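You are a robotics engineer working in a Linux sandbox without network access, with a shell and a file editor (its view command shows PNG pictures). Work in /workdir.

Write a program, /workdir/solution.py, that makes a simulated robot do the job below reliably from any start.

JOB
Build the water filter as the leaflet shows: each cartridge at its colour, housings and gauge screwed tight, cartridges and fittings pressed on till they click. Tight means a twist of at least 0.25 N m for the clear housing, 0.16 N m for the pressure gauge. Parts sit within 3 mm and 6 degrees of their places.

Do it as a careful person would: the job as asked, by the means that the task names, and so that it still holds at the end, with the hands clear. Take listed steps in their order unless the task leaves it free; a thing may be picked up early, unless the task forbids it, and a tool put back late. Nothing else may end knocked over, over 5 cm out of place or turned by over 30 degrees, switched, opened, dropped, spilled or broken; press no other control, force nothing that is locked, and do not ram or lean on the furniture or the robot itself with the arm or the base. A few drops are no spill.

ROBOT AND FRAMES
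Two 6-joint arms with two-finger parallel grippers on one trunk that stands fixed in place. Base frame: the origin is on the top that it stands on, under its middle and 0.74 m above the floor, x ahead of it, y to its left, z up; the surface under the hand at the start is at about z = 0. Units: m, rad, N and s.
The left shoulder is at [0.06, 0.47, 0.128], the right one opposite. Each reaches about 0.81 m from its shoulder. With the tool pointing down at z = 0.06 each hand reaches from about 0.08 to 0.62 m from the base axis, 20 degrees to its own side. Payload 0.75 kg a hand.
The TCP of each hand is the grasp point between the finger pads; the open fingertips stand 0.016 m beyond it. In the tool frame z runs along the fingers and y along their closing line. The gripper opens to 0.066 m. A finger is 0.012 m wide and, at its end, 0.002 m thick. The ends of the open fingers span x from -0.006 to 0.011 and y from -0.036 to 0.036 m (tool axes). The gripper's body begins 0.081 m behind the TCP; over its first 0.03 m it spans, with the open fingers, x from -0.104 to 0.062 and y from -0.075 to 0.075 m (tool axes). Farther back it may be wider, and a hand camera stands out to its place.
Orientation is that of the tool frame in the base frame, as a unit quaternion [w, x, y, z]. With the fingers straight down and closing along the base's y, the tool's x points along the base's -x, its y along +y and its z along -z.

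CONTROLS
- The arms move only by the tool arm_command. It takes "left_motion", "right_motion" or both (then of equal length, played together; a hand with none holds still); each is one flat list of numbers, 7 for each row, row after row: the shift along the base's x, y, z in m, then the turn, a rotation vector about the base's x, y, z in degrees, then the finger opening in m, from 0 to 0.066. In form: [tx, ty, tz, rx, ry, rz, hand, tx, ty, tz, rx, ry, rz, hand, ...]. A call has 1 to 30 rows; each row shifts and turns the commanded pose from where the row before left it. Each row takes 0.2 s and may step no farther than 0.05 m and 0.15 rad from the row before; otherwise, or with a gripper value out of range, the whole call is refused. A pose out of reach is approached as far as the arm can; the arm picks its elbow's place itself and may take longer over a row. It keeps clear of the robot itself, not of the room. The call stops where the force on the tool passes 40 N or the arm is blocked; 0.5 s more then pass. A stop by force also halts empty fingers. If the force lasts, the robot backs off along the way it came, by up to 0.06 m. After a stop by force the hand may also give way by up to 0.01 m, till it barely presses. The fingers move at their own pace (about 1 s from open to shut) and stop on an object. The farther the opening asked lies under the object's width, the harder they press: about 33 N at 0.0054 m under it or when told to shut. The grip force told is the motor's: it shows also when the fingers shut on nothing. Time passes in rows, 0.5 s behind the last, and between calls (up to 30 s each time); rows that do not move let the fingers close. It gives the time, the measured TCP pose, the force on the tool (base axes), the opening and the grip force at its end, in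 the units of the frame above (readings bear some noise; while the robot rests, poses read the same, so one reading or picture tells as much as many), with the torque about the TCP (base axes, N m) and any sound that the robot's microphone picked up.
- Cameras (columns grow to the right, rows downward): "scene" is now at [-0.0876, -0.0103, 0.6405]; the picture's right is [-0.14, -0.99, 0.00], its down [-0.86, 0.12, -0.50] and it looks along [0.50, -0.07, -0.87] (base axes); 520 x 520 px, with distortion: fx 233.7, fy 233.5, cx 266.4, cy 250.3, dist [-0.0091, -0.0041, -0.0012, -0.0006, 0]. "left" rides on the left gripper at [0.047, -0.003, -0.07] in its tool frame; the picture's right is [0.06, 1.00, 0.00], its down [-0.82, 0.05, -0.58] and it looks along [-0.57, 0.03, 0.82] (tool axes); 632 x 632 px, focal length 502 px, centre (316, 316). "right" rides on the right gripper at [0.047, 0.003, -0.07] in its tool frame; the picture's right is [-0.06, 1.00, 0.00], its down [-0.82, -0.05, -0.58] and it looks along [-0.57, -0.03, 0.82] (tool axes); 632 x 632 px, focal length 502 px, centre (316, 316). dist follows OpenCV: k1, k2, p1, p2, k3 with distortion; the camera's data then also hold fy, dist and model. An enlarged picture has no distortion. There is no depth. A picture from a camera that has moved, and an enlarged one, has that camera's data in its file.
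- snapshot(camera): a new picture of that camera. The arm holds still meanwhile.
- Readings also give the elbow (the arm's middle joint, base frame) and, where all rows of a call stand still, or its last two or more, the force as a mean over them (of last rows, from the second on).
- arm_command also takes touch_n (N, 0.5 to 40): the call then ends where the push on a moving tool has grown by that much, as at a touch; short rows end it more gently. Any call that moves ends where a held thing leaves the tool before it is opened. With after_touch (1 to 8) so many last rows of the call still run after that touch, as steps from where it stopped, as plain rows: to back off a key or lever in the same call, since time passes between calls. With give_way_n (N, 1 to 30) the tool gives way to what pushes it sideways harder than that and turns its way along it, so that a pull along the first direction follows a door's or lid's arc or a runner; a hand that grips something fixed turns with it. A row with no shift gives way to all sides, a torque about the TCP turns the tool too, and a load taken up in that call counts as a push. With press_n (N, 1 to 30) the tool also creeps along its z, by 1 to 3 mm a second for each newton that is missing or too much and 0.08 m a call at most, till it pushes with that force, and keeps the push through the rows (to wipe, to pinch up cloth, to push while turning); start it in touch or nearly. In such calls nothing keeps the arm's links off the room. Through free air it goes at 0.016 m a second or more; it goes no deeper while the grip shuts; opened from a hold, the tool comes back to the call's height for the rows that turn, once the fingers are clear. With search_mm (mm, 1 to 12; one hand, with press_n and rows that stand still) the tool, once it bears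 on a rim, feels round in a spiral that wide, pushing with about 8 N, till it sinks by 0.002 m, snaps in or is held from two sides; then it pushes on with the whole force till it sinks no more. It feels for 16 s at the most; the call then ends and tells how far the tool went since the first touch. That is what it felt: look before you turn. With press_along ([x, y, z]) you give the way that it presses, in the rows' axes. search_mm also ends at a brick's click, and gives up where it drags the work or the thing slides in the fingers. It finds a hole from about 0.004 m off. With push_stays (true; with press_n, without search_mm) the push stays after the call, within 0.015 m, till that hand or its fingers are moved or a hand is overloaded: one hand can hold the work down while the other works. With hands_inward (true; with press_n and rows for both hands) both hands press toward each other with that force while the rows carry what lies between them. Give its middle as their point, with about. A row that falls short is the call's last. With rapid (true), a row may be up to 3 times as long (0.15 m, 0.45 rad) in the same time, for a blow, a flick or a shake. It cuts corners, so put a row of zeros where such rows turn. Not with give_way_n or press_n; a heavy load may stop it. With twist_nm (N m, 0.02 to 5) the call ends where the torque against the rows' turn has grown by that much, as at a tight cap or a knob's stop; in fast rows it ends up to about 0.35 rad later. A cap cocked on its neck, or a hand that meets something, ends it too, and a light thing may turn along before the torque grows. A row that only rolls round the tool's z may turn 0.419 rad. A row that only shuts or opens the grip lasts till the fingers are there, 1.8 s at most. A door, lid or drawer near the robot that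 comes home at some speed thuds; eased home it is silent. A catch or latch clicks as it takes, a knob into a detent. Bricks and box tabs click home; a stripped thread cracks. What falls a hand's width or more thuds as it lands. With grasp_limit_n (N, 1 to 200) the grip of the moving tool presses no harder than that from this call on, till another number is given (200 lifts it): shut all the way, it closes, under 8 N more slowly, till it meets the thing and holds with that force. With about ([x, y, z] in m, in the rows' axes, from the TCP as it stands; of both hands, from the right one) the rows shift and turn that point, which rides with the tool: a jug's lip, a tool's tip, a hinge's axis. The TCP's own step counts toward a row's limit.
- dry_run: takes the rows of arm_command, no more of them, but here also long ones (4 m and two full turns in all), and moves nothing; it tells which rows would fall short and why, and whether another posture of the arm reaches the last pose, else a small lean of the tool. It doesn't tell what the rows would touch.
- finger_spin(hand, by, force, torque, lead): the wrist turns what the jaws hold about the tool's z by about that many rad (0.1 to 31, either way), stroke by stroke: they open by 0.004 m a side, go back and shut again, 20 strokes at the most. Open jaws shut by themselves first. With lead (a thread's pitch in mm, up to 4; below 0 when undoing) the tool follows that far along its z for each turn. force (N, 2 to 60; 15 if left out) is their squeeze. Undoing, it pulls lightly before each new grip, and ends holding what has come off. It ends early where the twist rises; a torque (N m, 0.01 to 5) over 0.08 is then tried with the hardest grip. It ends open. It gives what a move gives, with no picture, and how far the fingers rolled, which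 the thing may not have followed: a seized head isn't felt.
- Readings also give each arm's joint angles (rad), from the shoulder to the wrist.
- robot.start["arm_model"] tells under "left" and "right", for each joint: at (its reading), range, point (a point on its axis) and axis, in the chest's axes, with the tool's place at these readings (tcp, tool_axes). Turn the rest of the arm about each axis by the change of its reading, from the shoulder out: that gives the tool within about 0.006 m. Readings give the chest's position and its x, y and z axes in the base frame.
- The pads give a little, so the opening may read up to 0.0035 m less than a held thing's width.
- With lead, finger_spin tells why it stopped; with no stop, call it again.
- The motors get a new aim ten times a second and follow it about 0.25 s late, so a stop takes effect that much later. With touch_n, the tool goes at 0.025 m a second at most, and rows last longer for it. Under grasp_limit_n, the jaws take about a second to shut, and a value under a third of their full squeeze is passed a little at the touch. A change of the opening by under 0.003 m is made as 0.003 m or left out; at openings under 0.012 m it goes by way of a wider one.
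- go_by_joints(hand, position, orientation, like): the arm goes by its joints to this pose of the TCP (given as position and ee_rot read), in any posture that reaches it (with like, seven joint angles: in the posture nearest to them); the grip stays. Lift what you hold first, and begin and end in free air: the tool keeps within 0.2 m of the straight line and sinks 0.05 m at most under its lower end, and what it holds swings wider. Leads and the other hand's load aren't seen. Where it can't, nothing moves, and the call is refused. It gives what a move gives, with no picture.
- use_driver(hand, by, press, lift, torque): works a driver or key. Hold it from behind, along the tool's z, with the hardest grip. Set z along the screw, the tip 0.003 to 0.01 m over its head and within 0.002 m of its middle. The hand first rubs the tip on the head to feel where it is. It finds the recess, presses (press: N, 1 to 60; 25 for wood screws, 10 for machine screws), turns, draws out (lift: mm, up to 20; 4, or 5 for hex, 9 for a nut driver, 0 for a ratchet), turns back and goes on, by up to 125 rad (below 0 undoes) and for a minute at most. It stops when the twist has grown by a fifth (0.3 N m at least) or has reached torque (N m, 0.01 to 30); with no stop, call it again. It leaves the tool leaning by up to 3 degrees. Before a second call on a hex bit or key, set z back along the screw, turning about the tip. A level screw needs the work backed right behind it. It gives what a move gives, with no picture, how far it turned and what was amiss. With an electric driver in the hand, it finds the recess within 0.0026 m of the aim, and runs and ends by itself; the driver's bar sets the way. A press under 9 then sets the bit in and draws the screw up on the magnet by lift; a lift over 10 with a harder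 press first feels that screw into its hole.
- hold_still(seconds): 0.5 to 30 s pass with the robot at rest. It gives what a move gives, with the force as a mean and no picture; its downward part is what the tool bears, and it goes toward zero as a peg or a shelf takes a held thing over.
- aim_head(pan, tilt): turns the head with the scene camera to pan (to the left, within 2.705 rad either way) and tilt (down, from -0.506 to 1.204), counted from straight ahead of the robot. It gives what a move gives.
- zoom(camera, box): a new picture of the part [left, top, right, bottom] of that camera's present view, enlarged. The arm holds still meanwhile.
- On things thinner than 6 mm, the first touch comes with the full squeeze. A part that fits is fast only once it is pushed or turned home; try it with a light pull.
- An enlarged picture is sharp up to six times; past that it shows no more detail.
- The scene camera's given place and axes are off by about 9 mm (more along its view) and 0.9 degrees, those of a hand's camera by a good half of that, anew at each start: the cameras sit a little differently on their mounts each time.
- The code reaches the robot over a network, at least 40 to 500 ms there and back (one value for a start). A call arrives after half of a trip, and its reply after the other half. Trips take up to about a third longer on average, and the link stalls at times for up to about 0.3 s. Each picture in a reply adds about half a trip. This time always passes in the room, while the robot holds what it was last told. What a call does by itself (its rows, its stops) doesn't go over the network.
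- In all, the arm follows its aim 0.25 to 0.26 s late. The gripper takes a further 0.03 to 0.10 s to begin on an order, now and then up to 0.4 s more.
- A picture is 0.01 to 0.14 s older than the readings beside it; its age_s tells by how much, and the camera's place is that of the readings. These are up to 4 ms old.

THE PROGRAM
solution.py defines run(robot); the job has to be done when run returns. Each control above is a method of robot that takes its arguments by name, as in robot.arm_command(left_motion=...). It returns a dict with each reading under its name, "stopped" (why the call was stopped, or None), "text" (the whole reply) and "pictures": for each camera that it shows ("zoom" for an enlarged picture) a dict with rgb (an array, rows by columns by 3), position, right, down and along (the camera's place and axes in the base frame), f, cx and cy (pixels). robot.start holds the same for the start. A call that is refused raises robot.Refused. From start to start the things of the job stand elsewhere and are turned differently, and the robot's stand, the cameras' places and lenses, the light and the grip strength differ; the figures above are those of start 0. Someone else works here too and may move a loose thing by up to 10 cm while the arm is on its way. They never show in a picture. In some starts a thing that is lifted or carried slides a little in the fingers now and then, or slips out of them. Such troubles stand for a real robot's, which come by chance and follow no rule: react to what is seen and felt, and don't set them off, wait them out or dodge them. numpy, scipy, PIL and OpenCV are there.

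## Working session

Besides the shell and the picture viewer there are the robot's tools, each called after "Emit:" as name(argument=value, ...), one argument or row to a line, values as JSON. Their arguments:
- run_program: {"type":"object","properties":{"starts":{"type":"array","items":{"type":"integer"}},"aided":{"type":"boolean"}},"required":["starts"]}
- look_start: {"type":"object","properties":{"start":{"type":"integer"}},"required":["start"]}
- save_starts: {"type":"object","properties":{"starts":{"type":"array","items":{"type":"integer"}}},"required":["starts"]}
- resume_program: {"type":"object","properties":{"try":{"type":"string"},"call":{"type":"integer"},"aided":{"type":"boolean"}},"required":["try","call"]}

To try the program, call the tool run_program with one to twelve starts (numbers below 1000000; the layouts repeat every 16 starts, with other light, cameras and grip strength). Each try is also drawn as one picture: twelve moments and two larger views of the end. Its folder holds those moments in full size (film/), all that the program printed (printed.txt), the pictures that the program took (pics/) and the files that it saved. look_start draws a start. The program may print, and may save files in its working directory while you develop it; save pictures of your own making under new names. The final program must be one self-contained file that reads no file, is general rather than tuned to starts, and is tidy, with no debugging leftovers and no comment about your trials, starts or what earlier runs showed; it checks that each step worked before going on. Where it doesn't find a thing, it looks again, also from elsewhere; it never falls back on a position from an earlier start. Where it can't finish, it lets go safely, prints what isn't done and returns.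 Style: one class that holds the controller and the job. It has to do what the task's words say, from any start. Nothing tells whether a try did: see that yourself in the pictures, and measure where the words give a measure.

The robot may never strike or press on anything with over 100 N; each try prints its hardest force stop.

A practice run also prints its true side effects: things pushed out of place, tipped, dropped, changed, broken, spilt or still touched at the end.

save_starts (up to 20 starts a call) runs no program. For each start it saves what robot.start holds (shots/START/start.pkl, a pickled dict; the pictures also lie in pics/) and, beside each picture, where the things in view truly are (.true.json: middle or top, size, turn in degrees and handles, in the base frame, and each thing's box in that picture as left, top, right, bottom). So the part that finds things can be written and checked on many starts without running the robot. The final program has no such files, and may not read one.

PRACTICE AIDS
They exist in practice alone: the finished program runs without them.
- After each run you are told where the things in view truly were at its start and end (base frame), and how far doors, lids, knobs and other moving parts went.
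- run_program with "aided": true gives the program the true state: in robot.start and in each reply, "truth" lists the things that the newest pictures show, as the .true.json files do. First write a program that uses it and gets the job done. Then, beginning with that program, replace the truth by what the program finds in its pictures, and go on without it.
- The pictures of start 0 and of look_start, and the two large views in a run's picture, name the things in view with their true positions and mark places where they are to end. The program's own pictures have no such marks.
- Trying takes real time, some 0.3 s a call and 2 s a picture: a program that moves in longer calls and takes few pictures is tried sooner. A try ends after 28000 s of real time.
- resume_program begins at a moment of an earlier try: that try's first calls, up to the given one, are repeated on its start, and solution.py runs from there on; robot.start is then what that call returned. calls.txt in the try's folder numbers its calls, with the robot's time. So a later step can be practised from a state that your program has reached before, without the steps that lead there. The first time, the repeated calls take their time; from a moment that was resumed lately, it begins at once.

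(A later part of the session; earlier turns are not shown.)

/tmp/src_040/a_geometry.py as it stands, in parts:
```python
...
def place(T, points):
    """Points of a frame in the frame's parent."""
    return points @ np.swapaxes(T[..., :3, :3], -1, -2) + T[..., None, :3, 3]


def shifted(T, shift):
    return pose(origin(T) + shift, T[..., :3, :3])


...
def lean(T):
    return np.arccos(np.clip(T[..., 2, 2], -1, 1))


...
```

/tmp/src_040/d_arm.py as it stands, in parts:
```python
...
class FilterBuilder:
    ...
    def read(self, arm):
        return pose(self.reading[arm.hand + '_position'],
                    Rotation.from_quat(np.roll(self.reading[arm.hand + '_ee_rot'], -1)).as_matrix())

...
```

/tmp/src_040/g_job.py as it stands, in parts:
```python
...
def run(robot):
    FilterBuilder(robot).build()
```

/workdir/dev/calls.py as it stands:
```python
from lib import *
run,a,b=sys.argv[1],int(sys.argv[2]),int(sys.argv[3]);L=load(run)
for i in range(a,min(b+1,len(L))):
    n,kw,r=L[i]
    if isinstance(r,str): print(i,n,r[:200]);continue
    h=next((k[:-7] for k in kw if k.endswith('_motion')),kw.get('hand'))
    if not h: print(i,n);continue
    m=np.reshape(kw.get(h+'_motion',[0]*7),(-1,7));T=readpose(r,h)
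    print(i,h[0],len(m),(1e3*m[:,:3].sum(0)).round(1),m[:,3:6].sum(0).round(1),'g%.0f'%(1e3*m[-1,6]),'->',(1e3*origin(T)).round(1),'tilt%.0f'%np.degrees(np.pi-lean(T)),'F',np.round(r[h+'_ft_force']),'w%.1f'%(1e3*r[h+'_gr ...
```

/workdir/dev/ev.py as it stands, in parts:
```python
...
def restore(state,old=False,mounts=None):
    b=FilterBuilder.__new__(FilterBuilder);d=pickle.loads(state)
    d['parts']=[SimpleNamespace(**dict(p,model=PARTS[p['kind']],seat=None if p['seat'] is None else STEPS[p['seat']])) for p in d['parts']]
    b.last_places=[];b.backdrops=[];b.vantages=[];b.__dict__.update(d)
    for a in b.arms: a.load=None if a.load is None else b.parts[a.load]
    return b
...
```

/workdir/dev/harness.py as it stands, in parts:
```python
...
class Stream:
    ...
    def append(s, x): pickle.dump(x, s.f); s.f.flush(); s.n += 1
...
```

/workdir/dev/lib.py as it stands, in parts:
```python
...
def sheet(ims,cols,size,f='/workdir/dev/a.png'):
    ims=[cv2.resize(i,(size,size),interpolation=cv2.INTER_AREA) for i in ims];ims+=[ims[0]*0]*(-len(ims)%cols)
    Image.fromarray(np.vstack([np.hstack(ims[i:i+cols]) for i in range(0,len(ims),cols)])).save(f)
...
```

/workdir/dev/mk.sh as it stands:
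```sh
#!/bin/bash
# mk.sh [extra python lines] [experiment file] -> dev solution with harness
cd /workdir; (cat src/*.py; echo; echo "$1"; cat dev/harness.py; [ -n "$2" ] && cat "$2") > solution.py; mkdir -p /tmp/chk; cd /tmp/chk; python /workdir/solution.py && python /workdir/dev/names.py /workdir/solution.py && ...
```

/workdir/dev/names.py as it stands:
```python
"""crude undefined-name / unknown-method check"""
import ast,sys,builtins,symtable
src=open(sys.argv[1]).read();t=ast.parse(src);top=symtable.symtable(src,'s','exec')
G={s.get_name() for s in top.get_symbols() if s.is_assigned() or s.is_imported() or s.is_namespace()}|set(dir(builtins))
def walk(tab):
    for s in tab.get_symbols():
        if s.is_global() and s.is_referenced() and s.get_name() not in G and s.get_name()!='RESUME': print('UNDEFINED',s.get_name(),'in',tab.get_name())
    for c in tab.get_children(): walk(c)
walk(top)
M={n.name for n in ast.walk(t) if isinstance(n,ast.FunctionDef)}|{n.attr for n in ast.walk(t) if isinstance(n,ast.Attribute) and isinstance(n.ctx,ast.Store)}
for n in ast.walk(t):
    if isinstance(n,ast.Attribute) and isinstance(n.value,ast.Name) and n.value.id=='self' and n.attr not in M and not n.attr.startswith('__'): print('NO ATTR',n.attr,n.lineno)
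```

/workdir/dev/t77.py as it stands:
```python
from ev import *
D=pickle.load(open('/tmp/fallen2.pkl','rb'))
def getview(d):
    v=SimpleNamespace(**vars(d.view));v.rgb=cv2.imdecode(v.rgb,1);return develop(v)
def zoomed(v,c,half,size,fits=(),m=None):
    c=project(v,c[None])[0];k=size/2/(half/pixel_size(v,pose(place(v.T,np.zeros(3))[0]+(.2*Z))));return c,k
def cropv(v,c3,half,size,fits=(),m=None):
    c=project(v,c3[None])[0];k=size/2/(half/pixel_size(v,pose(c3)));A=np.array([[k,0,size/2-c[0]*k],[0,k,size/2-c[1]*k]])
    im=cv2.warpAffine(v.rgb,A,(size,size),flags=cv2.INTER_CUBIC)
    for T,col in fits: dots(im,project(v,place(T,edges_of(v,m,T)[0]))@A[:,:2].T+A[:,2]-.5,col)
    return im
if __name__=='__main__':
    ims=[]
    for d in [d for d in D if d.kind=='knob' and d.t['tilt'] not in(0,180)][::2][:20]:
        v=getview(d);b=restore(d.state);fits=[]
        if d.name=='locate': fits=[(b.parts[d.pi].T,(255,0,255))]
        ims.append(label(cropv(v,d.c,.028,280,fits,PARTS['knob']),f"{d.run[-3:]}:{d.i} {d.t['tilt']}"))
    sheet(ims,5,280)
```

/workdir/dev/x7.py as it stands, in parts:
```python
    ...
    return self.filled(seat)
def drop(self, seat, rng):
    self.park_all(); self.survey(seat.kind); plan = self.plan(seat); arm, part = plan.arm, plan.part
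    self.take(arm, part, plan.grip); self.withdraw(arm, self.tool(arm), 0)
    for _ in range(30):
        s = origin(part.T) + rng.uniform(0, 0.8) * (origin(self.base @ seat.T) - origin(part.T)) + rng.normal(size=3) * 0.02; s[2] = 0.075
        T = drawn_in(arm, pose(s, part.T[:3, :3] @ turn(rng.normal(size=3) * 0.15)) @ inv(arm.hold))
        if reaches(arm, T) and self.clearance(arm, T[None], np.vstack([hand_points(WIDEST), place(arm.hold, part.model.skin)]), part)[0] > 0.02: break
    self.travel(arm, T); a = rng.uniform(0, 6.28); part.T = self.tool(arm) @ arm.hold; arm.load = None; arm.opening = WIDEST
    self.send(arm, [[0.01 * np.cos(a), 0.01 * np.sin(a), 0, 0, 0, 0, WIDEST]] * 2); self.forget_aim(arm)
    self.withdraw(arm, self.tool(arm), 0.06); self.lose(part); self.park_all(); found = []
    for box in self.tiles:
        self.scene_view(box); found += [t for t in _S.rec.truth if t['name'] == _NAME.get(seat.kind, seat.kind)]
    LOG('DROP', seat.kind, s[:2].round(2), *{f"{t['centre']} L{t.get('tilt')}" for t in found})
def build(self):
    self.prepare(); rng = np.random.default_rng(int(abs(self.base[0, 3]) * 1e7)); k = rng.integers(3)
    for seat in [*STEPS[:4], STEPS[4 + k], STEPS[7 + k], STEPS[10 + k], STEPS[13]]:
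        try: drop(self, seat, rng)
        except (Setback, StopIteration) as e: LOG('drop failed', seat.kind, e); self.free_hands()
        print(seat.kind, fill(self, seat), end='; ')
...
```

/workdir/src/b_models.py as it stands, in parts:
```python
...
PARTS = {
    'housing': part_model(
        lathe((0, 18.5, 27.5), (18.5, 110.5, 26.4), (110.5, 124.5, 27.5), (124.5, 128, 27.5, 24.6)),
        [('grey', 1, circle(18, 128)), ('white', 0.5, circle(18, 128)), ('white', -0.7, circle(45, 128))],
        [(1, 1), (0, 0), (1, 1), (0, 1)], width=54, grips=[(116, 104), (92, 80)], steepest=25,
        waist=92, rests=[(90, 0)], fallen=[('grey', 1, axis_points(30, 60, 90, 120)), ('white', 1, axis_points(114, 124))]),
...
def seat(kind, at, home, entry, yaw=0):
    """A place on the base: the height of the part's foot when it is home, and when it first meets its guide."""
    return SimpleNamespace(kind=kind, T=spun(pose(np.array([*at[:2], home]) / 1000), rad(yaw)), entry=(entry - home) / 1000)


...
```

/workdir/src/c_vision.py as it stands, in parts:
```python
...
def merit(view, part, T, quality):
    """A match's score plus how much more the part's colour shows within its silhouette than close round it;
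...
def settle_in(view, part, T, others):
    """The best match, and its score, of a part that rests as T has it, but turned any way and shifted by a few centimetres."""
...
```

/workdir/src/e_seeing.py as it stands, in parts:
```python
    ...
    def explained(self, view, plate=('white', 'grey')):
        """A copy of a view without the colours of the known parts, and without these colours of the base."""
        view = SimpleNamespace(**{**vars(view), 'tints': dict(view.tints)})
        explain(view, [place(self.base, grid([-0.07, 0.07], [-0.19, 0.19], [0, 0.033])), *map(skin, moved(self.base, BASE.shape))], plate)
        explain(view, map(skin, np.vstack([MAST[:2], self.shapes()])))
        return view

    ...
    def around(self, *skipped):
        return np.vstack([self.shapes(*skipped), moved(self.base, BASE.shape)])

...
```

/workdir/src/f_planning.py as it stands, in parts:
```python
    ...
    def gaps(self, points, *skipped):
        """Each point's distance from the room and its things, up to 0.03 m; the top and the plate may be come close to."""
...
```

View /workdir/dev/a.png

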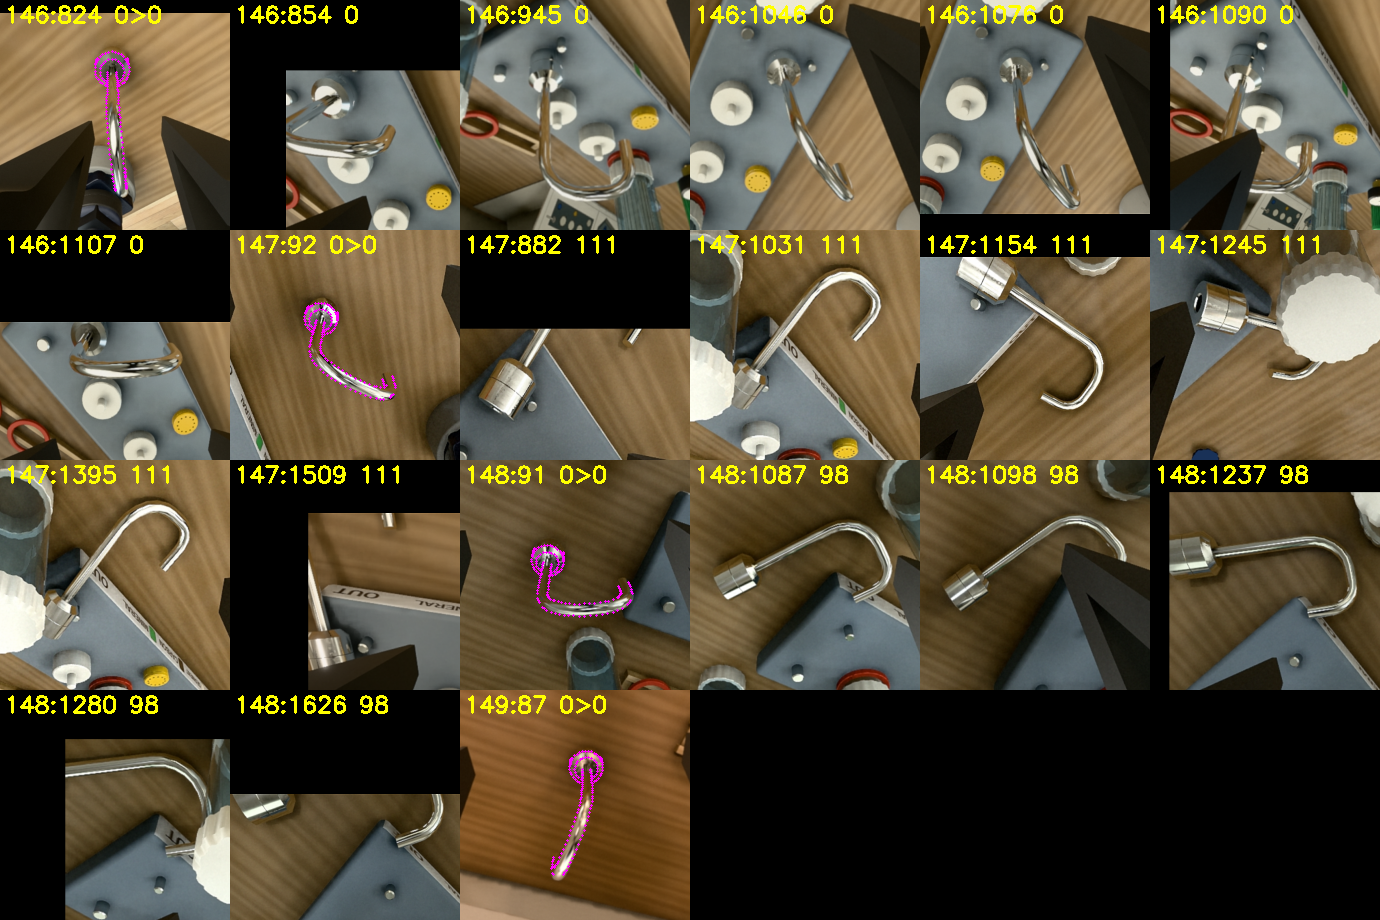

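```bash
cd /workdir/dev; cat > t82.py <<'E'
from t77 import *
ims=[];m=PARTS['spout']
for d in [d for d in D if d.kind=='spout' and (d.run[-3:],d.i) in [('148',1087),('148',1237),('146',1046),('146',945),('147',1031),('147',1154)]]:
    v=getview(d);b=restore(d.state);v=b.explained(v,['wood']);fits=[];print(d.i,d.t,end='\n   ')
    for fl in (0,.033):
      for rest in m.rests:
        T,q=settle_in(v,m,shifted(rest,[*d.c[:2],fl]),b.around());me=merit(v,m,T,q)
        print('L%.0f q%.2f m%.2f g%.0f'%(np.degrees(lean(T)),q,me,1e3*b.gaps(place(T,m.skin)).min()),end=' | ');fits.append((q,T))
    print();T=max(fits,key=lambda x:x[0])[1]
    ims.append(cropv(v,d.c,.11,400,[(T,(255,0,255))],m))
sheet(ims,3,400)
E
python t82.py
```

```text
945 {'name': 'swan neck spout', 'centre': [0.283, -0.127, 0.103], 'size': [0.083, 0.032, 0.141], 'yaw': 150.0, 'tilt': 0, 'foot_top_z': [0.033, 0.174]}
   L0 q0.08 m0.00 g-14 | L98 q0.01 m-0.00 g-18 | L97 q0.23 m0.00 g-16 | L0 q0.18 m0.00 g14 | L98 q0.15 m0.00 g6 | L97 q0.12 m0.00 g1 | 
1046 {'name': 'swan neck spout', 'centre': [0.283, -0.127, 0.103], 'size': [0.083, 0.032, 0.141], 'yaw': 150.0, 'tilt': 0, 'foot_top_z': [0.033, 0.174]}
   L0 q0.12 m0.00 g-14 | L96 q0.22 m0.00 g-14 | L99 q0.11 m0.00 g-16 | L0 q0.37 m0.57 g12 | L97 q0.19 m0.00 g-4 | L97 q0.18 m0.00 g-3 | 
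1031 {'name': 'swan neck spout', 'centre': [0.227, -0.162, 0.03], 'size': [0.083, 0.032, 0.141], 'yaw': 102.0, 'tilt': 111, 'foot_top_z': [-0.015, 0.075]}
   L0 q0.06 m0.00 g-12 | L97 q0.10 m-0.00 g-16 | L97 q0.10 m0.00 g-10 | L0 q0.01 m0.00 g13 | L97 q0.14 m0.00 g10 | L98 q0.22 m0.00 g-4 | 
1154 {'name': 'swan neck spout', 'centre': [0.227, -0.162, 0.03], 'size': [0.083, 0.032, 0.141], 'yaw': 102.0, 'tilt': 111, 'foot_top_z': [-0.015, 0.075]}
   L0 q0.18 m0.00 g-12 | L96 q0.22 m0.00 g-16 | L98 q0.20 m0.00 g-16 | L0 q0.18 m0.00 g1 | L98 q0.27 m0.00 g11 | L97 q0.16 m0.00 g12 | 
1087 {'name': 'swan neck spout', 'centre': [0.306, -0.266, 0.023], 'size': [0.083, 0.032, 0.141], 'yaw': 65.0, 'tilt': 98, 'foot_top_z': [-0.022, 0.068]}
   L0 q-0.02 m0.00 g-14 | L98 q0.14 m0.00 g-14 | L99 q0.08 m0.00 g-14 | L0 q-0.11 m0.00 g13 | L98 q0.09 m0.00 g10 | L97 q0.17 m0.00 g8 | 
1237 {'name': 'swan neck spout', 'centre': [0.306, -0.266, 0.023], 'size': [0.083, 0.032, 0.141], 'yaw': 65.0, 'tilt': 98, 'foot_top_z': [-0.022, 0.068]}
   L0 q0.19 m0.00 g13 | L99 q0.05 m0.00 g-8 | L98 q0.08 m0.00 g-6 | L0 q0.03 m0.00 g30 | L97 q0.07 m0.00 g12 | L99 q0.11 m0.00 g8 | 
```

View /workdir/dev/a.png

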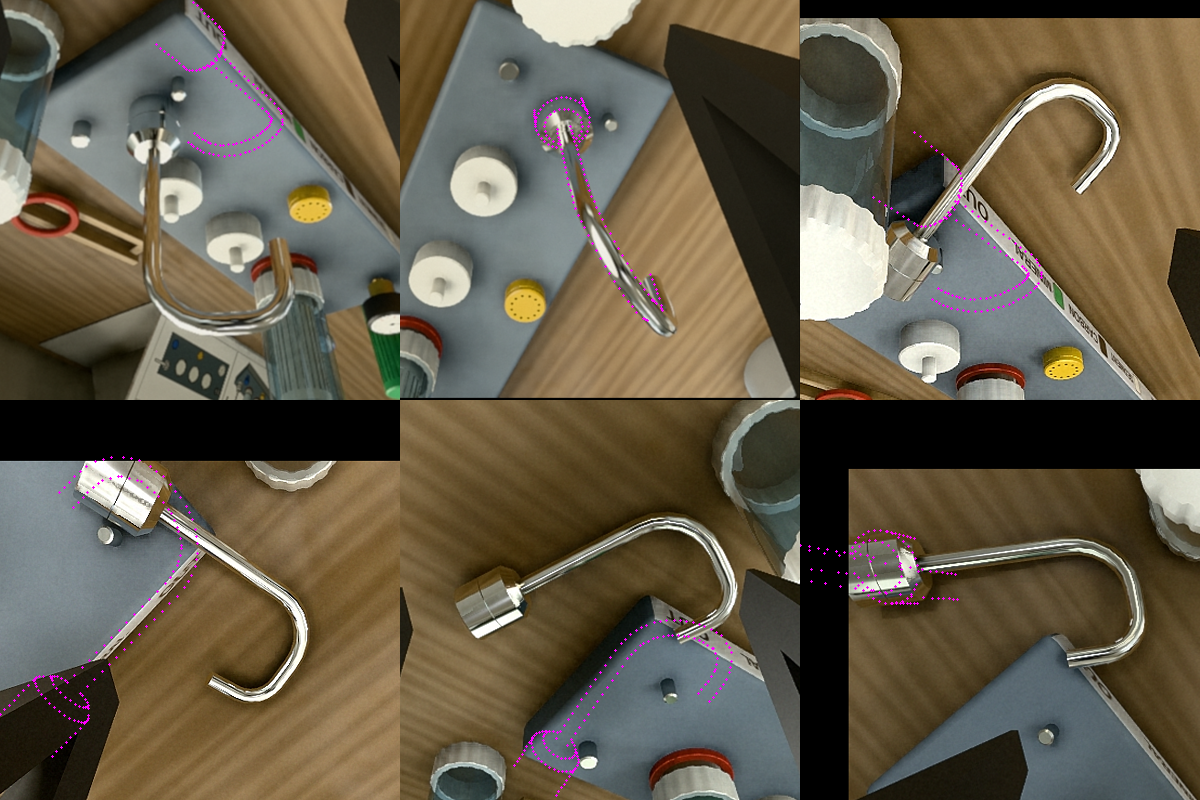

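```bash
cd /workdir/dev; tail -22 ../runs/040_start149/trace.txt | cut -c1-170; echo; grep -n -i "force" ../runs/040_start146/trace.txt | cut -c1-170; cat ts.sh
```

```text
273   examine [ 0.34 -0.28] knob ['knob err[3.2 -0.0 0.1] lean90/67']
274   survey missing [] q0.15
274   plan right knob at [ 0.359 -0.277] tilt38 c17.1 relay[ 0.39 -0.34] L90>90 t38
278 SETBACK the knob is not where it was
278 == knob t500 cpu70
281   follow_base [0.0 -0.0 0.0] q0.82
286   examine [ 0.34 -0.28] knob ['knob err[0.6 -0.7 -0.1] lean66/67']
287   survey missing [] q0.43
287   plan right knob at [ 0.339 -0.271] tilt30 c16.0 relay[ 0.39 -0.3 ] L66>67 t15
291   locate err[1.3 -0.2 0.3] lean65/67 q0.60
294   settle [0.2 0.4 -0.2]
295 SETBACK the knob is not in the fingers
300   settle [-0.7 -0.6 -0.1]
304 == knob t545 cpu72
307   follow_base [0.0 -0.0 0.0] q0.82
312   examine [ 0.34 -0.28] knob ['knob err[0.3 0.6 -1.1] lean66/90']
313   survey missing [] q0.34
313   plan right knob at [ 0.34  -0.272] tilt38 c15.9 relay[ 0.39 -0.3 ] L66>67 t30
317   locate err[0.8 -1.6 -2.8] lean66/90 q0.44
321   settle [1.1 0.7 0.4]
322 SETBACK the knob is not in the fingers
327     arm_ heard: thud

131:463     arm_ row 4 (right hand): the force on the tool passed its limit at 54 N (the readings are from after
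132:463 SETBACK the right arm stopped: stopped in row 4 (right hand): the force on the tool passed its limit at 54 N (the readings are from after the stop); the commanded
#!/bin/bash
# compact trace: ts.sh run [from] [to]
awk -v a=${2:-0} -v b=${3:-99999} '$1>=a && $1<=b' runs/$1/trace.txt | sed -E 's/^[0-9]+ +(settle|base_in|locate|check_hold|inspect|arm_|fing|survey|plan|follow_base|tighten)/\1/; s/\|row 5[^|]*//; s/the (left|right) went: /went/; s/check_hold/hold/; s/follow_base /F/; s/row [0-9]+ \((left|right) hand\): //; s/; the commanded.*//; s/settle /s/; s/base_in /B/; s/locate /loc /; s/survey missing \[\].*//; s/lean/L/; s/arm_ //; s/fing fingers //; s/stopped: the twist at the wrist rose to the torque asked for/TIGHT/; s/heard: //; s/ cpu[0-9]+//; s/ err/ /; s/ seat$//' | tr '\n' ' ' | sed -E 's/([0-9]+ == )/\n\1/g; s/  +/ /g'; echo
```

```bash
cd /workdir; dev/ts.sh 040_start146 424 470 | cut -c1-900; cd dev; python calls.py 040_start146 458 464 | cut -c1-260; python calls.py 040_start149 320 335 | cut -c1-260; cat ../runs/040_start149/printed.txt | tail -12
```

```text
424 DROP wheel [0.24 0.01] [0.225, 0.059, 0.007] L180 
424 == wheel t889 F[0.1 -0.0 0.0] q0.77 430 examine [ 0.34 -0.28] knob ['knob [-0.1 2.0 -2.5] L67/68'] 434 examine [0.23 0.04] wheel ['wheel [-0.5 -0.0 -0.2] L180/180'] plan right wheel at [0.229 0.042] tilt38 c20.4 relay[ 0.34 -0.44] L180>97 t45 loc [-0.2 -0.6 -0.4] L180/180 q0.72 s[-1.0 -1.3 -0.7] s[1.9 3.0 -2.1] the force on the tool passed its limit at 54 N (the readings are from after 463 SETBACK the right arm stopped: stopped in the force on the tool passed its limit at 54 N (the readings are from after the stop) 
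463 == wheel t977 F[0.1 -0.0 0.0] q0.77 
458 r 15 [-11.4 -12.7  -8.9] [  3.8   3.3 -11.4] g0 -> [ 320.4 -446.5   19.5] tilt43 F [ 2. -1. -0.] w28.6  
459 r 9 [ 0.7 -5.1  1.2] [ 3.3  0.  -7.8] g0 -> [ 320.5 -452.6   20.2] tilt45 F [ 3. -1. -2.] w28.6  
460 r 9 [ 9.5 13.4  1. ] [-1.9 -1.7  8.6] g0 -> [ 326.9 -439.6   21.1] tilt45 F [-2.  1.  0.] w28.6  
461 r 12 [0. 0. 0.] [0 0 0] g0 -> [ 328.1 -439.8   21.2] tilt45 F [-0.  0.  1.] w28.6 {'press_n': 1.5, 'press_along': [0, 0, -1]} 
462 r 1 [0. 0. 0.] [0. 0. 0.] g45 -> [ 328.2 -439.6   21.2] tilt45 F [-0. -1.  0.] w44.7  
463 r 8 [ -9.7 -18.7   0. ] [ 1.  -2.6 -0.1] g45 -> [ 330.9 -443.6   26.9] tilt47 F [1. 1. 5.] w44.7  stopped in row 4 (right hand): the force on the tool passed its limit 
464 r 7 [ 3.4  1.6 66.4] [ 0.3 -1.5  0.2] g45 -> [ 332.2 -441.3   90. ] tilt48 F [-0. -1. -2.] w44.7  
320 r 3 [-1.5 -0.7 -3.3] [ 0.1 -0.1 -0. ] g50 -> [ 356.  -297.    17.1] tilt33 F [ 3.  3. -1.] w49.9  
321 r 2 [-1.1 -0.4 -1.5] [ 0.   0.1 -0. ] g50 -> [ 355.9 -296.9   15.9] tilt33 F [ 3.  2. -1.] w49.9  
322 r 1 [0. 0. 0.] [0 0 0] g0 -> [ 355.6 -297.1   14.2] tilt33 F [4. 3. 0.] w26.2  
323 r 8 [ -0.9  -1.3 150.6] [ 0.2 -0.4  0.2] g0 -> [ 354.8 -297.6  162.4] tilt33 F [ 1. -0. -2.] w26.2  
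324 r 11 [-110.3 -222.7  101.4] [  9.1 -33.  -32.7] g0 -> [ 246.3 -521.2  275.1] tilt3 F [ 2. -1.  2.] w26.2  
325 zoom
326 zoom
327 r 15 [131.  -37.9 -34.2] [ 0.2 -2.2 88.2] g66 -> [ 374.6 -559.4  236.2] tilt6 F [-3.  2. -1.] w66.0  
328 r 2 [0. 0. 0.] [0. 0. 0.] g66 -> [ 374.9 -559.5  236.4] tilt6 F [-3.  1. -1.] w66.0  
329 snapshot
gauge True; knob False; ne 1147, in examine
    self.identify(view, near)
    ~~~~~~~~~~~~~^^^^^^^^^^^^
  File "solution.py", line 1847, in g
    _S.events.append((name, len(_S.rec.log) - 1 + 2 * (name == 'inspect'), part[0] if part else None, _dump(self)))
                                                                                                      ~~~~~^^^^^^
  File "solution.py", line 1840, in _dump
    d['arms'] = [SimpleNamespace(**dict(vars(a), load=None if a.load is None else [p is a.load for p in self.parts].index(True))) for a in self.arms]
                                                                                  ~~~~~~~~~~~~~~~~~~~~~~~~~~~~~~~~~~~~~~~^^^^^^
ValueError: True is not in list

cpu 75 243 MB
```

```bash
cd /workdir; python - <<'E'
s=open('dev/x7.py').read()
d=s[s.index('def drop'):s.index('def build')]
open('dev/x8.py','w').write('\n'+d+'''
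_adv2 = FilterBuilder.advance; _todo = None
def _advance2(self, seat):
    global _todo
    rng = np.random.default_rng(int(abs(self.base[0, 3]) * 1e7))
    if _todo is None: _todo = ['knob'] + ['elbow'] * int(rng.integers(2))
    if seat.kind in _todo:
        _todo.remove(seat.kind); drop(self, seat, rng)
    _adv2(self, seat)
FilterBuilder.advance = _advance2
''')
E
dev/mk.sh "" dev/x8.py
```

```text
1908 /workdir/solution.py
```

Emit:
run_program(
  starts=[162,163,164,165,167,168,169,170],
  aided=true,
)

```text
start 162: the program ran to its end; ended at 2017 s after 1034 calls; force stops 1, the hardest at 42 N; side effects: none; picture: runs/041_start162/film.png
truly, at the start (base frame, m): red seal ring middle [0.449, -0.014, 0.015], turned -78.0 degrees; red seal ring middle [0.464, -0.084, 0.015], turned -78.0 degrees; red seal ring middle [0.479, -0.155, 0.015], turned -78.0 degrees; white cartridge middle [0.213, 0.296, 0.044], turned 139.0 degrees; clear housing middle [0.116, -0.274, 0.064], turned 18.0 degrees; black cartridge middle [0.095, 0.18, 0.044], turned -46.0 degrees; clear housing middle [0.295, -0.295, 0.064], turned -19.0 degrees; green cartridge middle [0.31, 0.26, 0.044], turned -154.0 degrees; clear housing middle [0.438, -0.252, 0.064], turned 136.0 degrees; inlet elbow middle [0.394, 0.263, 0.018], turned 179.0 degrees; blue knob middle [0.375, -0.394, 0.014], turned 100.0 degrees; swan neck spout middle [0.085, -0.098, 0.07], turned 148.0 degrees; yellow month wheel middle [0.132, 0.044, 0.007], turned 42.0 degrees; pressure gauge middle [0.422, 0.429, 0.017], turned -165.0 degrees; filter base middle [0.315, 0.0, 0.035], turned -90.0 degrees; ring rest middle [0.464, -0.084, 0.006], turned -78.0 degrees
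truly, at the end (base frame, m): red seal ring middle [0.334, 0.083, 0.036], turned -121.0 degrees; red seal ring middle [0.334, 0.001, 0.036], turned -84.0 degrees; red seal ring middle [0.334, -0.081, 0.036], turned -59.0 degrees; white cartridge middle [0.334, 0.083, 0.097], turned 126.0 degrees; clear housing middle [0.334, -0.081, 0.103], turned 156.0 degrees; black cartridge middle [0.334, 0.001, 0.097], turned -14.0 degrees; clear housing middle [0.334, 0.083, 0.103], turned -160.0 degrees; green cartridge middle [0.334, -0.081, 0.097], turned -173.0 degrees; clear housing middle [0.334, 0.001, 0.103], turned -23.0 degrees; inlet elbow middle [0.348, 0.167, 0.051], turned -89.0 degrees; blue knob middle [0.276, -0.151, 0.047], turned 142.0 degrees; swan neck spout middle [0.35, -0.182, 0.104], turned -89.0 degrees; yellow month wheel middle [0.268, 0.001, 0.04], turned 91.0 degrees; pressure gauge middle [0.275, 0.153, 0.05], turned 141.0 degrees; foot gasket middle [0.215, -0.56, 0.014], turned -90.0 degrees; foot flange middle [0.305, -0.58, 0.006], turned -90.0 degrees
knob: the right arm stopped: stopped in row 10 (right hand): the force on the tool passed its limit at 42 N (the readings are from after the stop); the commanded pose is now the measured one
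housing: the right arm stopped: stopped in row 4 (right hand): the held thing left the tool; the commanded pose is now the measured one
housing: the right arm stopped: stopped in row 6 (right hand): the held thing left the tool; the commanded pose is now the measured one
The filter is built.
cpu 228 468 MB

start 163: the program ran to its end; ended at 1931 s after 961 calls; force stops 0; side effects: none; picture: runs/041_start163/film.png
truly, at the start (base frame, m): red seal ring middle [0.48, 0.057, 0.015], turned -74.0 degrees; red seal ring middle [0.5, -0.012, 0.015], turned -74.0 degrees; red seal ring middle [0.519, -0.082, 0.015], turned -74.0 degrees; white cartridge middle [0.353, 0.248, 0.044], turned -24.0 degrees; clear housing middle [0.224, -0.364, 0.064], turned 161.0 degrees; black cartridge middle [0.19, 0.16, 0.044], turned -118.0 degrees; clear housing middle [0.257, -0.252, 0.064], turned -148.0 degrees; green cartridge middle [0.434, 0.226, 0.044], turned -99.0 degrees; clear housing middle [0.501, -0.202, 0.064], turned -30.0 degrees; inlet elbow middle [0.247, 0.423, 0.018], turned 104.0 degrees; blue knob middle [0.118, 0.036, 0.014], turned 105.0 degrees; swan neck spout middle [0.112, -0.166, 0.07], turned 138.0 degrees; yellow month wheel middle [0.177, 0.234, 0.007], turned 157.0 degrees; pressure gauge middle [0.283, 0.326, 0.017], turned 55.0 degrees; filter base middle [0.315, 0.0, 0.035], turned -90.0 degrees; ring rest middle [0.5, -0.012, 0.006], turned -74.0 degrees
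truly, at the end (base frame, m): red seal ring middle [0.346, -0.001, 0.036], turned -32.0 degrees; red seal ring middle [0.34, 0.081, 0.036], turned -53.0 degrees; red seal ring middle [0.351, -0.083, 0.036], turned -93.0 degrees; white cartridge middle [0.34, 0.081, 0.097], turned -35.0 degrees; clear housing middle [0.351, -0.083, 0.103], turned -4.0 degrees; black cartridge middle [0.346, -0.001, 0.097], turned -100.0 degrees; clear housing middle [0.34, 0.081, 0.103], turned -126.0 degrees; green cartridge middle [0.351, -0.083, 0.097], turned -163.0 degrees; clear housing middle [0.346, -0.001, 0.103], turned -180.0 degrees; inlet elbow middle [0.35, 0.165, 0.051], turned -86.0 degrees; blue knob middle [0.297, -0.156, 0.047], turned 8.0 degrees; swan neck spout middle [0.373, -0.183, 0.104], turned -85.0 degrees; yellow month wheel middle [0.28, -0.005, 0.04], turned -166.0 degrees; pressure gauge middle [0.278, 0.147, 0.05], turned 29.0 degrees; foot gasket middle [0.215, -0.56, 0.014], turned -90.0 degrees; foot flange middle [0.305, -0.58, 0.006], turned -90.0 degrees
knob: the knob is not where it was
knob: the fingers did not get round the knob
knob: the fingers did not get round the knob
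The filter is built.
cpu 218 459 MB

start 164: the program ran to its end; ended at 1838 s after 922 calls; force stops 0; side effects: none; picture: runs/041_start164/film.png
truly, at the start (base frame, m): red seal ring middle [0.54, -0.013, 0.015], turned -93.0 degrees; red seal ring middle [0.536, -0.084, 0.015], turned -93.0 degrees; red seal ring middle [0.531, -0.156, 0.015], turned -93.0 degrees; white cartridge middle [0.331, 0.273, 0.044], turned -148.0 degrees; clear housing middle [0.207, -0.241, 0.064], turned -25.0 degrees; black cartridge middle [0.256, 0.207, 0.044], turned -44.0 degrees; clear housing middle [0.26, -0.343, 0.064], turned -61.0 degrees; green cartridge middle [0.445, 0.196, 0.044], turned 124.0 degrees; clear housing middle [0.498, -0.248, 0.064], turned -87.0 degrees; inlet elbow middle [0.207, 0.397, 0.018], turned -48.0 degrees; blue knob middle [0.425, -0.465, 0.014], turned -32.0 degrees; swan neck spout middle [0.393, -0.311, 0.07], turned 117.0 degrees; yellow month wheel middle [0.185, 0.296, 0.007], turned -155.0 degrees; pressure gauge middle [0.479, 0.384, 0.017], turned -106.0 degrees; foot flange middle [0.355, -0.63, 0.006], turned -90.0 degrees; valve cartridge middle [0.355, -0.72, 0.03], turned -90.0 degrees
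truly, at the end (base frame, m): red seal ring middle [0.382, -0.133, 0.036], turned -83.0 degrees; red seal ring middle [0.383, -0.052, 0.036], turned -56.0 degrees; red seal ring middle [0.383, 0.031, 0.036], turned -58.0 degrees; white cartridge middle [0.384, 0.031, 0.097], turned -163.0 degrees; clear housing middle [0.382, -0.133, 0.103], turned 122.0 degrees; black cartridge middle [0.383, -0.051, 0.097], turned -91.0 degrees; clear housing middle [0.384, 0.031, 0.103], turned 155.0 degrees; green cartridge middle [0.382, -0.133, 0.098], turned 58.0 degrees; clear housing middle [0.383, -0.051, 0.103], turned 109.0 degrees; inlet elbow middle [0.4, 0.114, 0.051], turned -92.0 degrees; blue knob middle [0.323, -0.203, 0.047], turned -130.0 degrees; swan neck spout middle [0.397, -0.235, 0.104], turned -89.0 degrees; yellow month wheel middle [0.317, -0.051, 0.04], turned -145.0 degrees; pressure gauge middle [0.326, 0.101, 0.05], turned -156.0 degrees; foot gasket middle [0.265, -0.61, 0.014], turned -90.0 degrees; slip ring middle [0.265, -0.68, 0.016], turned -90.0 degrees
The filter is built.
cpu 227 466 MB

start 165: the program ran to its end; ended at 1698 s after 821 calls; force stops 0; side effects: none; picture: runs/041_start165/film.png
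truly, at the start (base frame, m): red seal ring middle [0.491, -0.039, 0.015], turned -97.0 degrees; red seal ring middle [0.482, -0.11, 0.015], turned -97.0 degrees; red seal ring middle [0.474, -0.182, 0.015], turned -97.0 degrees; white cartridge middle [0.282, 0.247, 0.044], turned -64.0 degrees; clear housing middle [0.168, -0.224, 0.064], turned 137.0 degrees; black cartridge middle [0.148, 0.065, 0.044], turned 117.0 degrees; clear housing middle [0.145, -0.328, 0.064], turned -67.0 degrees; green cartridge middle [0.388, 0.203, 0.044], turned -13.0 degrees; clear housing middle [0.296, -0.302, 0.064], turned 119.0 degrees; inlet elbow middle [0.285, 0.335, 0.018], turned 44.0 degrees; swan neck spout middle [0.55, -0.307, 0.07], turned -6.0 degrees; yellow month wheel middle [0.165, 0.281, 0.007], turned -91.0 degrees; pressure gauge middle [0.425, 0.392, 0.017], turned -137.0 degrees; filter base middle [0.315, -0.05, 0.035], turned -90.0 degrees; leaflet middle [0.579, 0.27, 0.133], turned -90.0 degrees; ring rest middle [0.482, -0.11, 0.006], turned -97.0 degrees
truly, at the end (base frame, m): red seal ring middle [0.334, -0.133, 0.036], turned -61.0 degrees; red seal ring middle [0.334, -0.051, 0.036], turned -71.0 degrees; red seal ring middle [0.334, 0.031, 0.036], turned -19.0 degrees; white cartridge middle [0.335, 0.031, 0.097], turned -85.0 degrees; clear housing middle [0.334, -0.051, 0.103], turned -63.0 degrees; black cartridge middle [0.334, -0.051, 0.097], turned 100.0 degrees; clear housing middle [0.334, -0.133, 0.103], turned 85.0 degrees; green cartridge middle [0.334, -0.133, 0.097], turned -83.0 degrees; clear housing middle [0.334, 0.031, 0.103], turned -47.0 degrees; inlet elbow middle [0.35, 0.115, 0.051], turned -91.0 degrees; blue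 knob middle [0.276, -0.203, 0.047], turned 70.0 degrees; swan neck spout middle [0.348, -0.235, 0.104], turned -91.0 degrees; yellow month wheel middle [0.268, -0.051, 0.04], turned -63.0 degrees; pressure gauge middle [0.277, 0.101, 0.05], turned 168.0 degrees; foot gasket middle [0.215, -0.61, 0.014], turned -90.0 degrees; foot flange middle [0.305, -0.63, 0.006], turned -90.0 degrees
The filter is built.
cpu 176 463 MB

start 167: the program ran to its end; ended at 2234 s after 1110 calls; force stops 0; side effects: none; picture: runs/041_start167/film.png
truly, at the start (base frame, m): red seal ring middle [0.482, 0.043, 0.015], turned -90.0 degrees; red seal ring middle [0.482, -0.029, 0.015], turned -90.0 degrees; red seal ring middle [0.482, -0.101, 0.015], turned -90.0 degrees; white cartridge middle [0.386, 0.256, 0.044], turned 96.0 degrees; clear housing middle [0.067, -0.17, 0.064], turned -167.0 degrees; black cartridge middle [0.194, 0.232, 0.044], turned 80.0 degrees; clear housing middle [0.282, -0.254, 0.064], turned -178.0 degrees; green cartridge middle [0.447, 0.228, 0.044], turned -76.0 degrees; clear housing middle [0.571, -0.27, 0.064], turned 163.0 degrees; inlet elbow middle [0.196, -0.064, 0.018], turned -77.0 degrees; blue knob middle [0.276, -0.377, 0.014], turned -57.0 degrees; swan neck spout middle [0.18, -0.258, 0.07], turned 66.0 degrees; yellow month wheel middle [0.31, 0.304, 0.007], turned 106.0 degrees; pressure gauge middle [0.452, 0.368, 0.017], turned -48.0 degrees; filter base middle [0.365, 0.0, 0.035], turned -90.0 degrees; ring rest middle [0.482, -0.029, 0.006], turned -90.0 degrees
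truly, at the end (base frame, m): red seal ring middle [0.383, 0.081, 0.036], turned -125.0 degrees; red seal ring middle [0.383, -0.083, 0.036], turned -59.0 degrees; red seal ring middle [0.383, 0.0, 0.036], turned -127.0 degrees; white cartridge middle [0.383, 0.081, 0.097], turned 67.0 degrees; clear housing middle [0.383, 0.081, 0.103], turned 55.0 degrees; black cartridge middle [0.383, -0.001, 0.097], turned 86.0 degrees; clear housing middle [0.383, -0.083, 0.103], turned -14.0 degrees; green cartridge middle [0.383, -0.083, 0.097], turned -144.0 degrees; clear housing middle [0.383, -0.001, 0.103], turned 13.0 degrees; inlet elbow middle [0.398, 0.165, 0.051], turned -90.0 degrees; blue knob middle [0.325, -0.153, 0.047], turned 90.0 degrees; swan neck spout middle [0.397, -0.184, 0.104], turned -91.0 degrees; yellow month wheel middle [0.317, -0.001, 0.04], turned 113.0 degrees; pressure gauge middle [0.325, 0.151, 0.05], turned -83.0 degrees; foot gasket middle [0.265, -0.56, 0.014], turned -90.0 degrees; slip ring middle [0.265, -0.63, 0.016], turned -90.0 degrees
truly, parts that move: third window handle turns from 0 (shut) to 90 (open) degrees: 0 at the start, 0 to 0 on the way, 0 at the end
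green cartridge: the left arm stopped: stopped in row 8 (left hand): the held thing left the tool; the commanded pose is now the measured one
The filter is built.
cpu 280 456 MB

start 168: the program ran to its end; ended at 2721 s after 1144 calls; force stops 0; side effects: none; picture: runs/041_start168/film.png
truly, at the start (base frame, m): red seal ring middle [0.489, 0.043, 0.015], turned -89.0 degrees; red seal ring middle [0.491, -0.029, 0.015], turned -89.0 degrees; red seal ring middle [0.493, -0.101, 0.015], turned -89.0 degrees; white cartridge middle [0.295, 0.228, 0.044], turned -104.0 degrees; clear housing middle [0.171, -0.351, 0.064], turned -7.0 degrees; black cartridge middle [0.147, 0.099, 0.044], turned 134.0 degrees; clear housing middle [0.309, -0.286, 0.064], turned -81.0 degrees; green cartridge middle [0.372, 0.279, 0.044], turned -161.0 degrees; clear housing middle [0.396, -0.286, 0.064], turned -94.0 degrees; inlet elbow middle [0.231, 0.198, 0.018], turned 12.0 degrees; blue knob middle [0.252, -0.125, 0.014], turned 103.0 degrees; swan neck spout middle [0.329, -0.421, 0.07], turned -170.0 degrees; yellow month wheel middle [0.48, 0.451, 0.007], turned -94.0 degrees; pressure gauge middle [0.413, 0.352, 0.017], turned 85.0 degrees; valve cartridge middle [0.355, -0.67, 0.03], turned -90.0 degrees; foot flange middle [0.355, -0.58, 0.006], turned -90.0 degrees
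truly, at the end (base frame, m): red seal ring middle [0.383, 0.083, 0.036], turned -121.0 degrees; red seal ring middle [0.383, -0.081, 0.036], turned -69.0 degrees; red seal ring middle [0.382, 0.0, 0.036], turned -50.0 degrees; white cartridge middle [0.383, 0.082, 0.097], turned -106.0 degrees; clear housing middle [0.383, 0.082, 0.103], turned -137.0 degrees; black cartridge middle [0.383, 0.0, 0.097], turned 157.0 degrees; clear housing middle [0.383, 0.0, 0.103], turned 128.0 degrees; green cartridge middle [0.383, -0.082, 0.097], turned 136.0 degrees; clear housing middle [0.383, -0.082, 0.103], turned 76.0 degrees; inlet elbow middle [0.398, 0.166, 0.051], turned -89.0 degrees; blue knob middle [0.325, -0.152, 0.047], turned -164.0 degrees; swan neck spout middle [0.399, -0.183, 0.104], turned -89.0 degrees; yellow month wheel middle [0.317, 0.0, 0.04], turned -91.0 degrees; pressure gauge middle [0.325, 0.152, 0.05], turned 19.0 degrees; foot gasket middle [0.265, -0.56, 0.014], turned -90.0 degrees; slip ring middle [0.265, -0.63, 0.016], turned -90.0 degrees
ring: the ring is not in the fingers
housing: the fingers did not get round the housing
housing: the left arm stopped: stopped in row 5 (left hand): the held thing left the tool; the commanded pose is now the measured one
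The filter is built.
cpu 256 466 MB

start 169: the program ran to its end; ended at 2047 s after 930 calls; force stops 0; side effects: none; picture: runs/041_start169/film.png
truly, at the start (base frame, m): red seal ring middle [0.486, 0.029, 0.015], turned -89.0 degrees; red seal ring middle [0.487, -0.043, 0.015], turned -89.0 degrees; red seal ring middle [0.488, -0.115, 0.015], turned -89.0 degrees; white cartridge middle [0.342, 0.193, 0.044], turned 75.0 degrees; clear housing middle [0.114, -0.312, 0.064], turned 28.0 degrees; black cartridge middle [0.121, 0.038, 0.044], turned 140.0 degrees; clear housing middle [0.235, -0.257, 0.064], turned 157.0 degrees; green cartridge middle [0.415, 0.29, 0.044], turned 49.0 degrees; clear housing middle [0.397, -0.314, 0.064], turned 159.0 degrees; inlet elbow middle [0.176, 0.322, 0.018], turned 107.0 degrees; blue knob middle [0.221, -0.052, 0.014], turned 113.0 degrees; swan neck spout middle [0.632, -0.164, 0.07], turned -23.0 degrees; yellow month wheel middle [0.245, 0.048, 0.007], turned -1.0 degrees; pressure gauge middle [0.345, 0.331, 0.017], turned 131.0 degrees; filter base middle [0.365, -0.05, 0.035], turned -90.0 degrees; ring rest middle [0.487, -0.043, 0.006], turned -89.0 degrees
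truly, at the end (base frame, m): red seal ring middle [0.383, -0.129, 0.036], turned -76.0 degrees; red seal ring middle [0.384, -0.048, 0.036], turned -57.0 degrees; red seal ring middle [0.385, 0.034, 0.036], turned -47.0 degrees; white cartridge middle [0.385, 0.034, 0.097], turned 67.0 degrees; clear housing middle [0.383, -0.13, 0.103], turned 152.0 degrees; black cartridge middle [0.384, -0.048, 0.097], turned 117.0 degrees; clear housing middle [0.385, 0.034, 0.103], turned 98.0 degrees; green cartridge middle [0.383, -0.13, 0.097], turned -26.0 degrees; clear housing middle [0.384, -0.048, 0.103], turned 7.0 degrees; inlet elbow middle [0.401, 0.118, 0.051], turned -91.0 degrees; blue knob middle [0.324, -0.199, 0.047], turned -113.0 degrees; swan neck spout middle [0.395, -0.232, 0.104], turned -93.0 degrees; yellow month wheel middle [0.318, -0.047, 0.04], turned -7.0 degrees; pressure gauge middle [0.328, 0.105, 0.05], turned 94.0 degrees; foot gasket middle [0.265, -0.61, 0.014], turned -90.0 degrees; slip ring middle [0.265, -0.68, 0.016], turned -90.0 degrees
The filter is built.
cpu 218 463 MB

start 170: the program ran to its end; ended at 1944 s after 981 calls; force stops 0; side effects: none; picture: runs/041_start170/film.png
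truly, at the start (base frame, m): red seal ring middle [0.449, 0.039, 0.015], turned -91.0 degrees; red seal ring middle [0.448, -0.033, 0.015], turned -91.0 degrees; red seal ring middle [0.447, -0.105, 0.015], turned -91.0 degrees; white cartridge middle [0.214, 0.275, 0.044], turned 139.0 degrees; clear housing middle [0.176, -0.162, 0.064], turned 84.0 degrees; black cartridge middle [0.077, 0.156, 0.044], turned 178.0 degrees; clear housing middle [0.246, -0.26, 0.064], turned -87.0 degrees; green cartridge middle [0.404, 0.271, 0.044], turned -146.0 degrees; clear housing middle [0.535, -0.191, 0.064], turned 59.0 degrees; inlet elbow middle [0.427, 0.19, 0.018], turned -95.0 degrees; blue knob middle [0.366, -0.294, 0.014], turned -75.0 degrees; swan neck spout middle [0.259, -0.398, 0.07], turned 123.0 degrees; yellow month wheel middle [0.142, 0.113, 0.007], turned 175.0 degrees; pressure gauge middle [0.379, 0.474, 0.017], turned 121.0 degrees; filter base middle [0.315, 0.0, 0.035], turned -90.0 degrees; leaflet middle [0.579, 0.32, 0.133], turned -90.0 degrees
truly, at the end (base frame, m): red seal ring middle [0.332, 0.084, 0.036], turned -66.0 degrees; red seal ring middle [0.333, -0.08, 0.036], turned -144.0 degrees; red seal ring middle [0.332, 0.002, 0.036], turned -68.0 degrees; white cartridge middle [0.332, 0.084, 0.097], turned 128.0 degrees; clear housing middle [0.332, 0.084, 0.103], turned -89.0 degrees; black cartridge middle [0.332, 0.002, 0.097], turned -147.0 degrees; clear housing middle [0.332, -0.08, 0.103], turned 95.0 degrees; green cartridge middle [0.332, -0.08, 0.097], turned -179.0 degrees; clear housing middle [0.332, 0.002, 0.103], turned -94.0 degrees; inlet elbow middle [0.347, 0.168, 0.051], turned -90.0 degrees; blue knob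 middle [0.275, -0.15, 0.047], turned 58.0 degrees; swan neck spout middle [0.348, -0.181, 0.104], turned -89.0 degrees; yellow month wheel middle [0.266, 0.002, 0.04], turned 134.0 degrees; pressure gauge middle [0.274, 0.154, 0.05], turned 62.0 degrees; foot gasket middle [0.215, -0.56, 0.014], turned -90.0 degrees; slip ring middle [0.215, -0.63, 0.016], turned -90.0 degrees
The filter is built.
cpu 318 463 MB
```

```bash
cd /workdir; cp -r src /tmp/src_041; for r in 162 163 164 165 167 168 169 170; do echo "#$r: $(grep -h '==' runs/041_start$r/trace.txt | awk '{printf "%s ", substr($3,1,2)}')"; grep -h -E "DROP|thud|pop|crack" runs/041_start$r/trace.txt | cut -c1-100 | tr '\n' ';'; echo; done; dev/ts.sh 041_start162 | grep -E "SETBACK" | cut -c1-1100
```

```text
#162: ga ga kn kn kn kn kn wh el ri ri ri ri ri ri ri wh wh bl bl gr gr ho ho ho ho ho ho ho ho ho sp 
186 DROP knob [ 0.34 -0.41] [0.423, -0.339, 0.014] L180;
#163: ga ga kn kn kn kn kn kn wh el ri ri ri ri wh wh bl bl gr gr gr ho ho ho ho ho ho ho sp 
195 DROP knob [ 0.17 -0.02] [0.202, -0.118, 0.017] L90;
#164: ga ga kn kn kn wh el ri ri ri ri ri wh wh bl bl gr gr ho ho ho ho ho ho ho sp 
200 DROP knob [ 0.45 -0.42] [0.359, -0.45, 0.014] L180;
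#165: ga ga kn kn kn wh el ri ri ri wh bl gr gr gr ho ho ho ho ho ho sp 
193 DROP knob [ 0.38 -0.43] [0.475, -0.375, 0.014] L180;
#167: ga ga kn kn kn wh el el ri ri ri ri ri wh wh bl bl bl bl bl bl bl bl bl bl bl bl bl bl gr gr gr gr ho ho ho ho ho ho sp sp 
193 DROP knob [ 0.3  -0.38] [0.21, -0.454, 0.014] L180;753     arm_ heard: thud|row 8 (left hand): the held thing left the tool; the commanded pose is now ;
#168: ga ga kn kn kn kn kn kn kn kn kn wh el el ri ri ri ri ri wh bl gr gr ho ho ho ho ho ho ho ho ho ho sp 
195 DROP knob [ 0.25 -0.14] [0.271, -0.07, 0.014] L180;499 DROP elbow [0.24 0.16] [0.168, 0.136, 0.011] L97;
#169: ga ga kn kn kn wh el el ri ri ri ri ri wh wh bl gr gr gr ho ho ho ho ho ho ho sp sp 
205 DROP knob [ 0.27 -0.14] [0.221, -0.067, 0.014] L180;372     arm_ heard: pop;
#170: ga ga kn kn wh el el el ri ri ri ri ri ri wh wh bl gr gr ho ho ho ho ho ho sp 
187 DROP knob [ 0.33 -0.22] [0.395, -0.214, 0.015] L67;307 DROP elbow [0.43 0.21] [0.43, 0.248, 0.011] L97;
186 == knob t383 F[-1.1 1.4 0.0] q0.82 192 examine [ 0.41 -0.35] knob ['knob [-1.1 0.0 -3.5] L180/180'] plan right knob at [ 0.416 -0.356] tilt38 c16.9 relay[ 0.33 -0.45] L180>90 t52 loc [-1.5 -0.1 -2.5] L180/180 q0.55 s[-0.6 0.7 0.4] the force on the tool passed its limit at 42 N (the readings are from afte 209 SETBACK the right arm stopped: stopped in the force on the tool passed its limit at 42 N (the readings are from after the stop) s[1.7 1.9 -1.0] 
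683 == housing t1301 F[-1.0 1.2 0.0] q0.82 plan right housing at [ 0.288 -0.313] tilt16 c1.0 loc [-1.1 -0.6 0.6] L0/0 q0.49 s[-0.3 -0.0 -0.2] the held thing left the tool 696 SETBACK the right arm stopped: stopped in the held thing left the tool 
782 == housing t1495 F[-1.1 0.8 0.0] q0.79 plan right housing at [ 0.108 -0.288] tilt0 c0.0 loc [-0.5 0.5 0.5] L0/0 q0.63 s[0.2 -0.3 0.6] the held thing left the tool 795 SETBACK the right arm stopped: stopped in the held thing left the tool 
```

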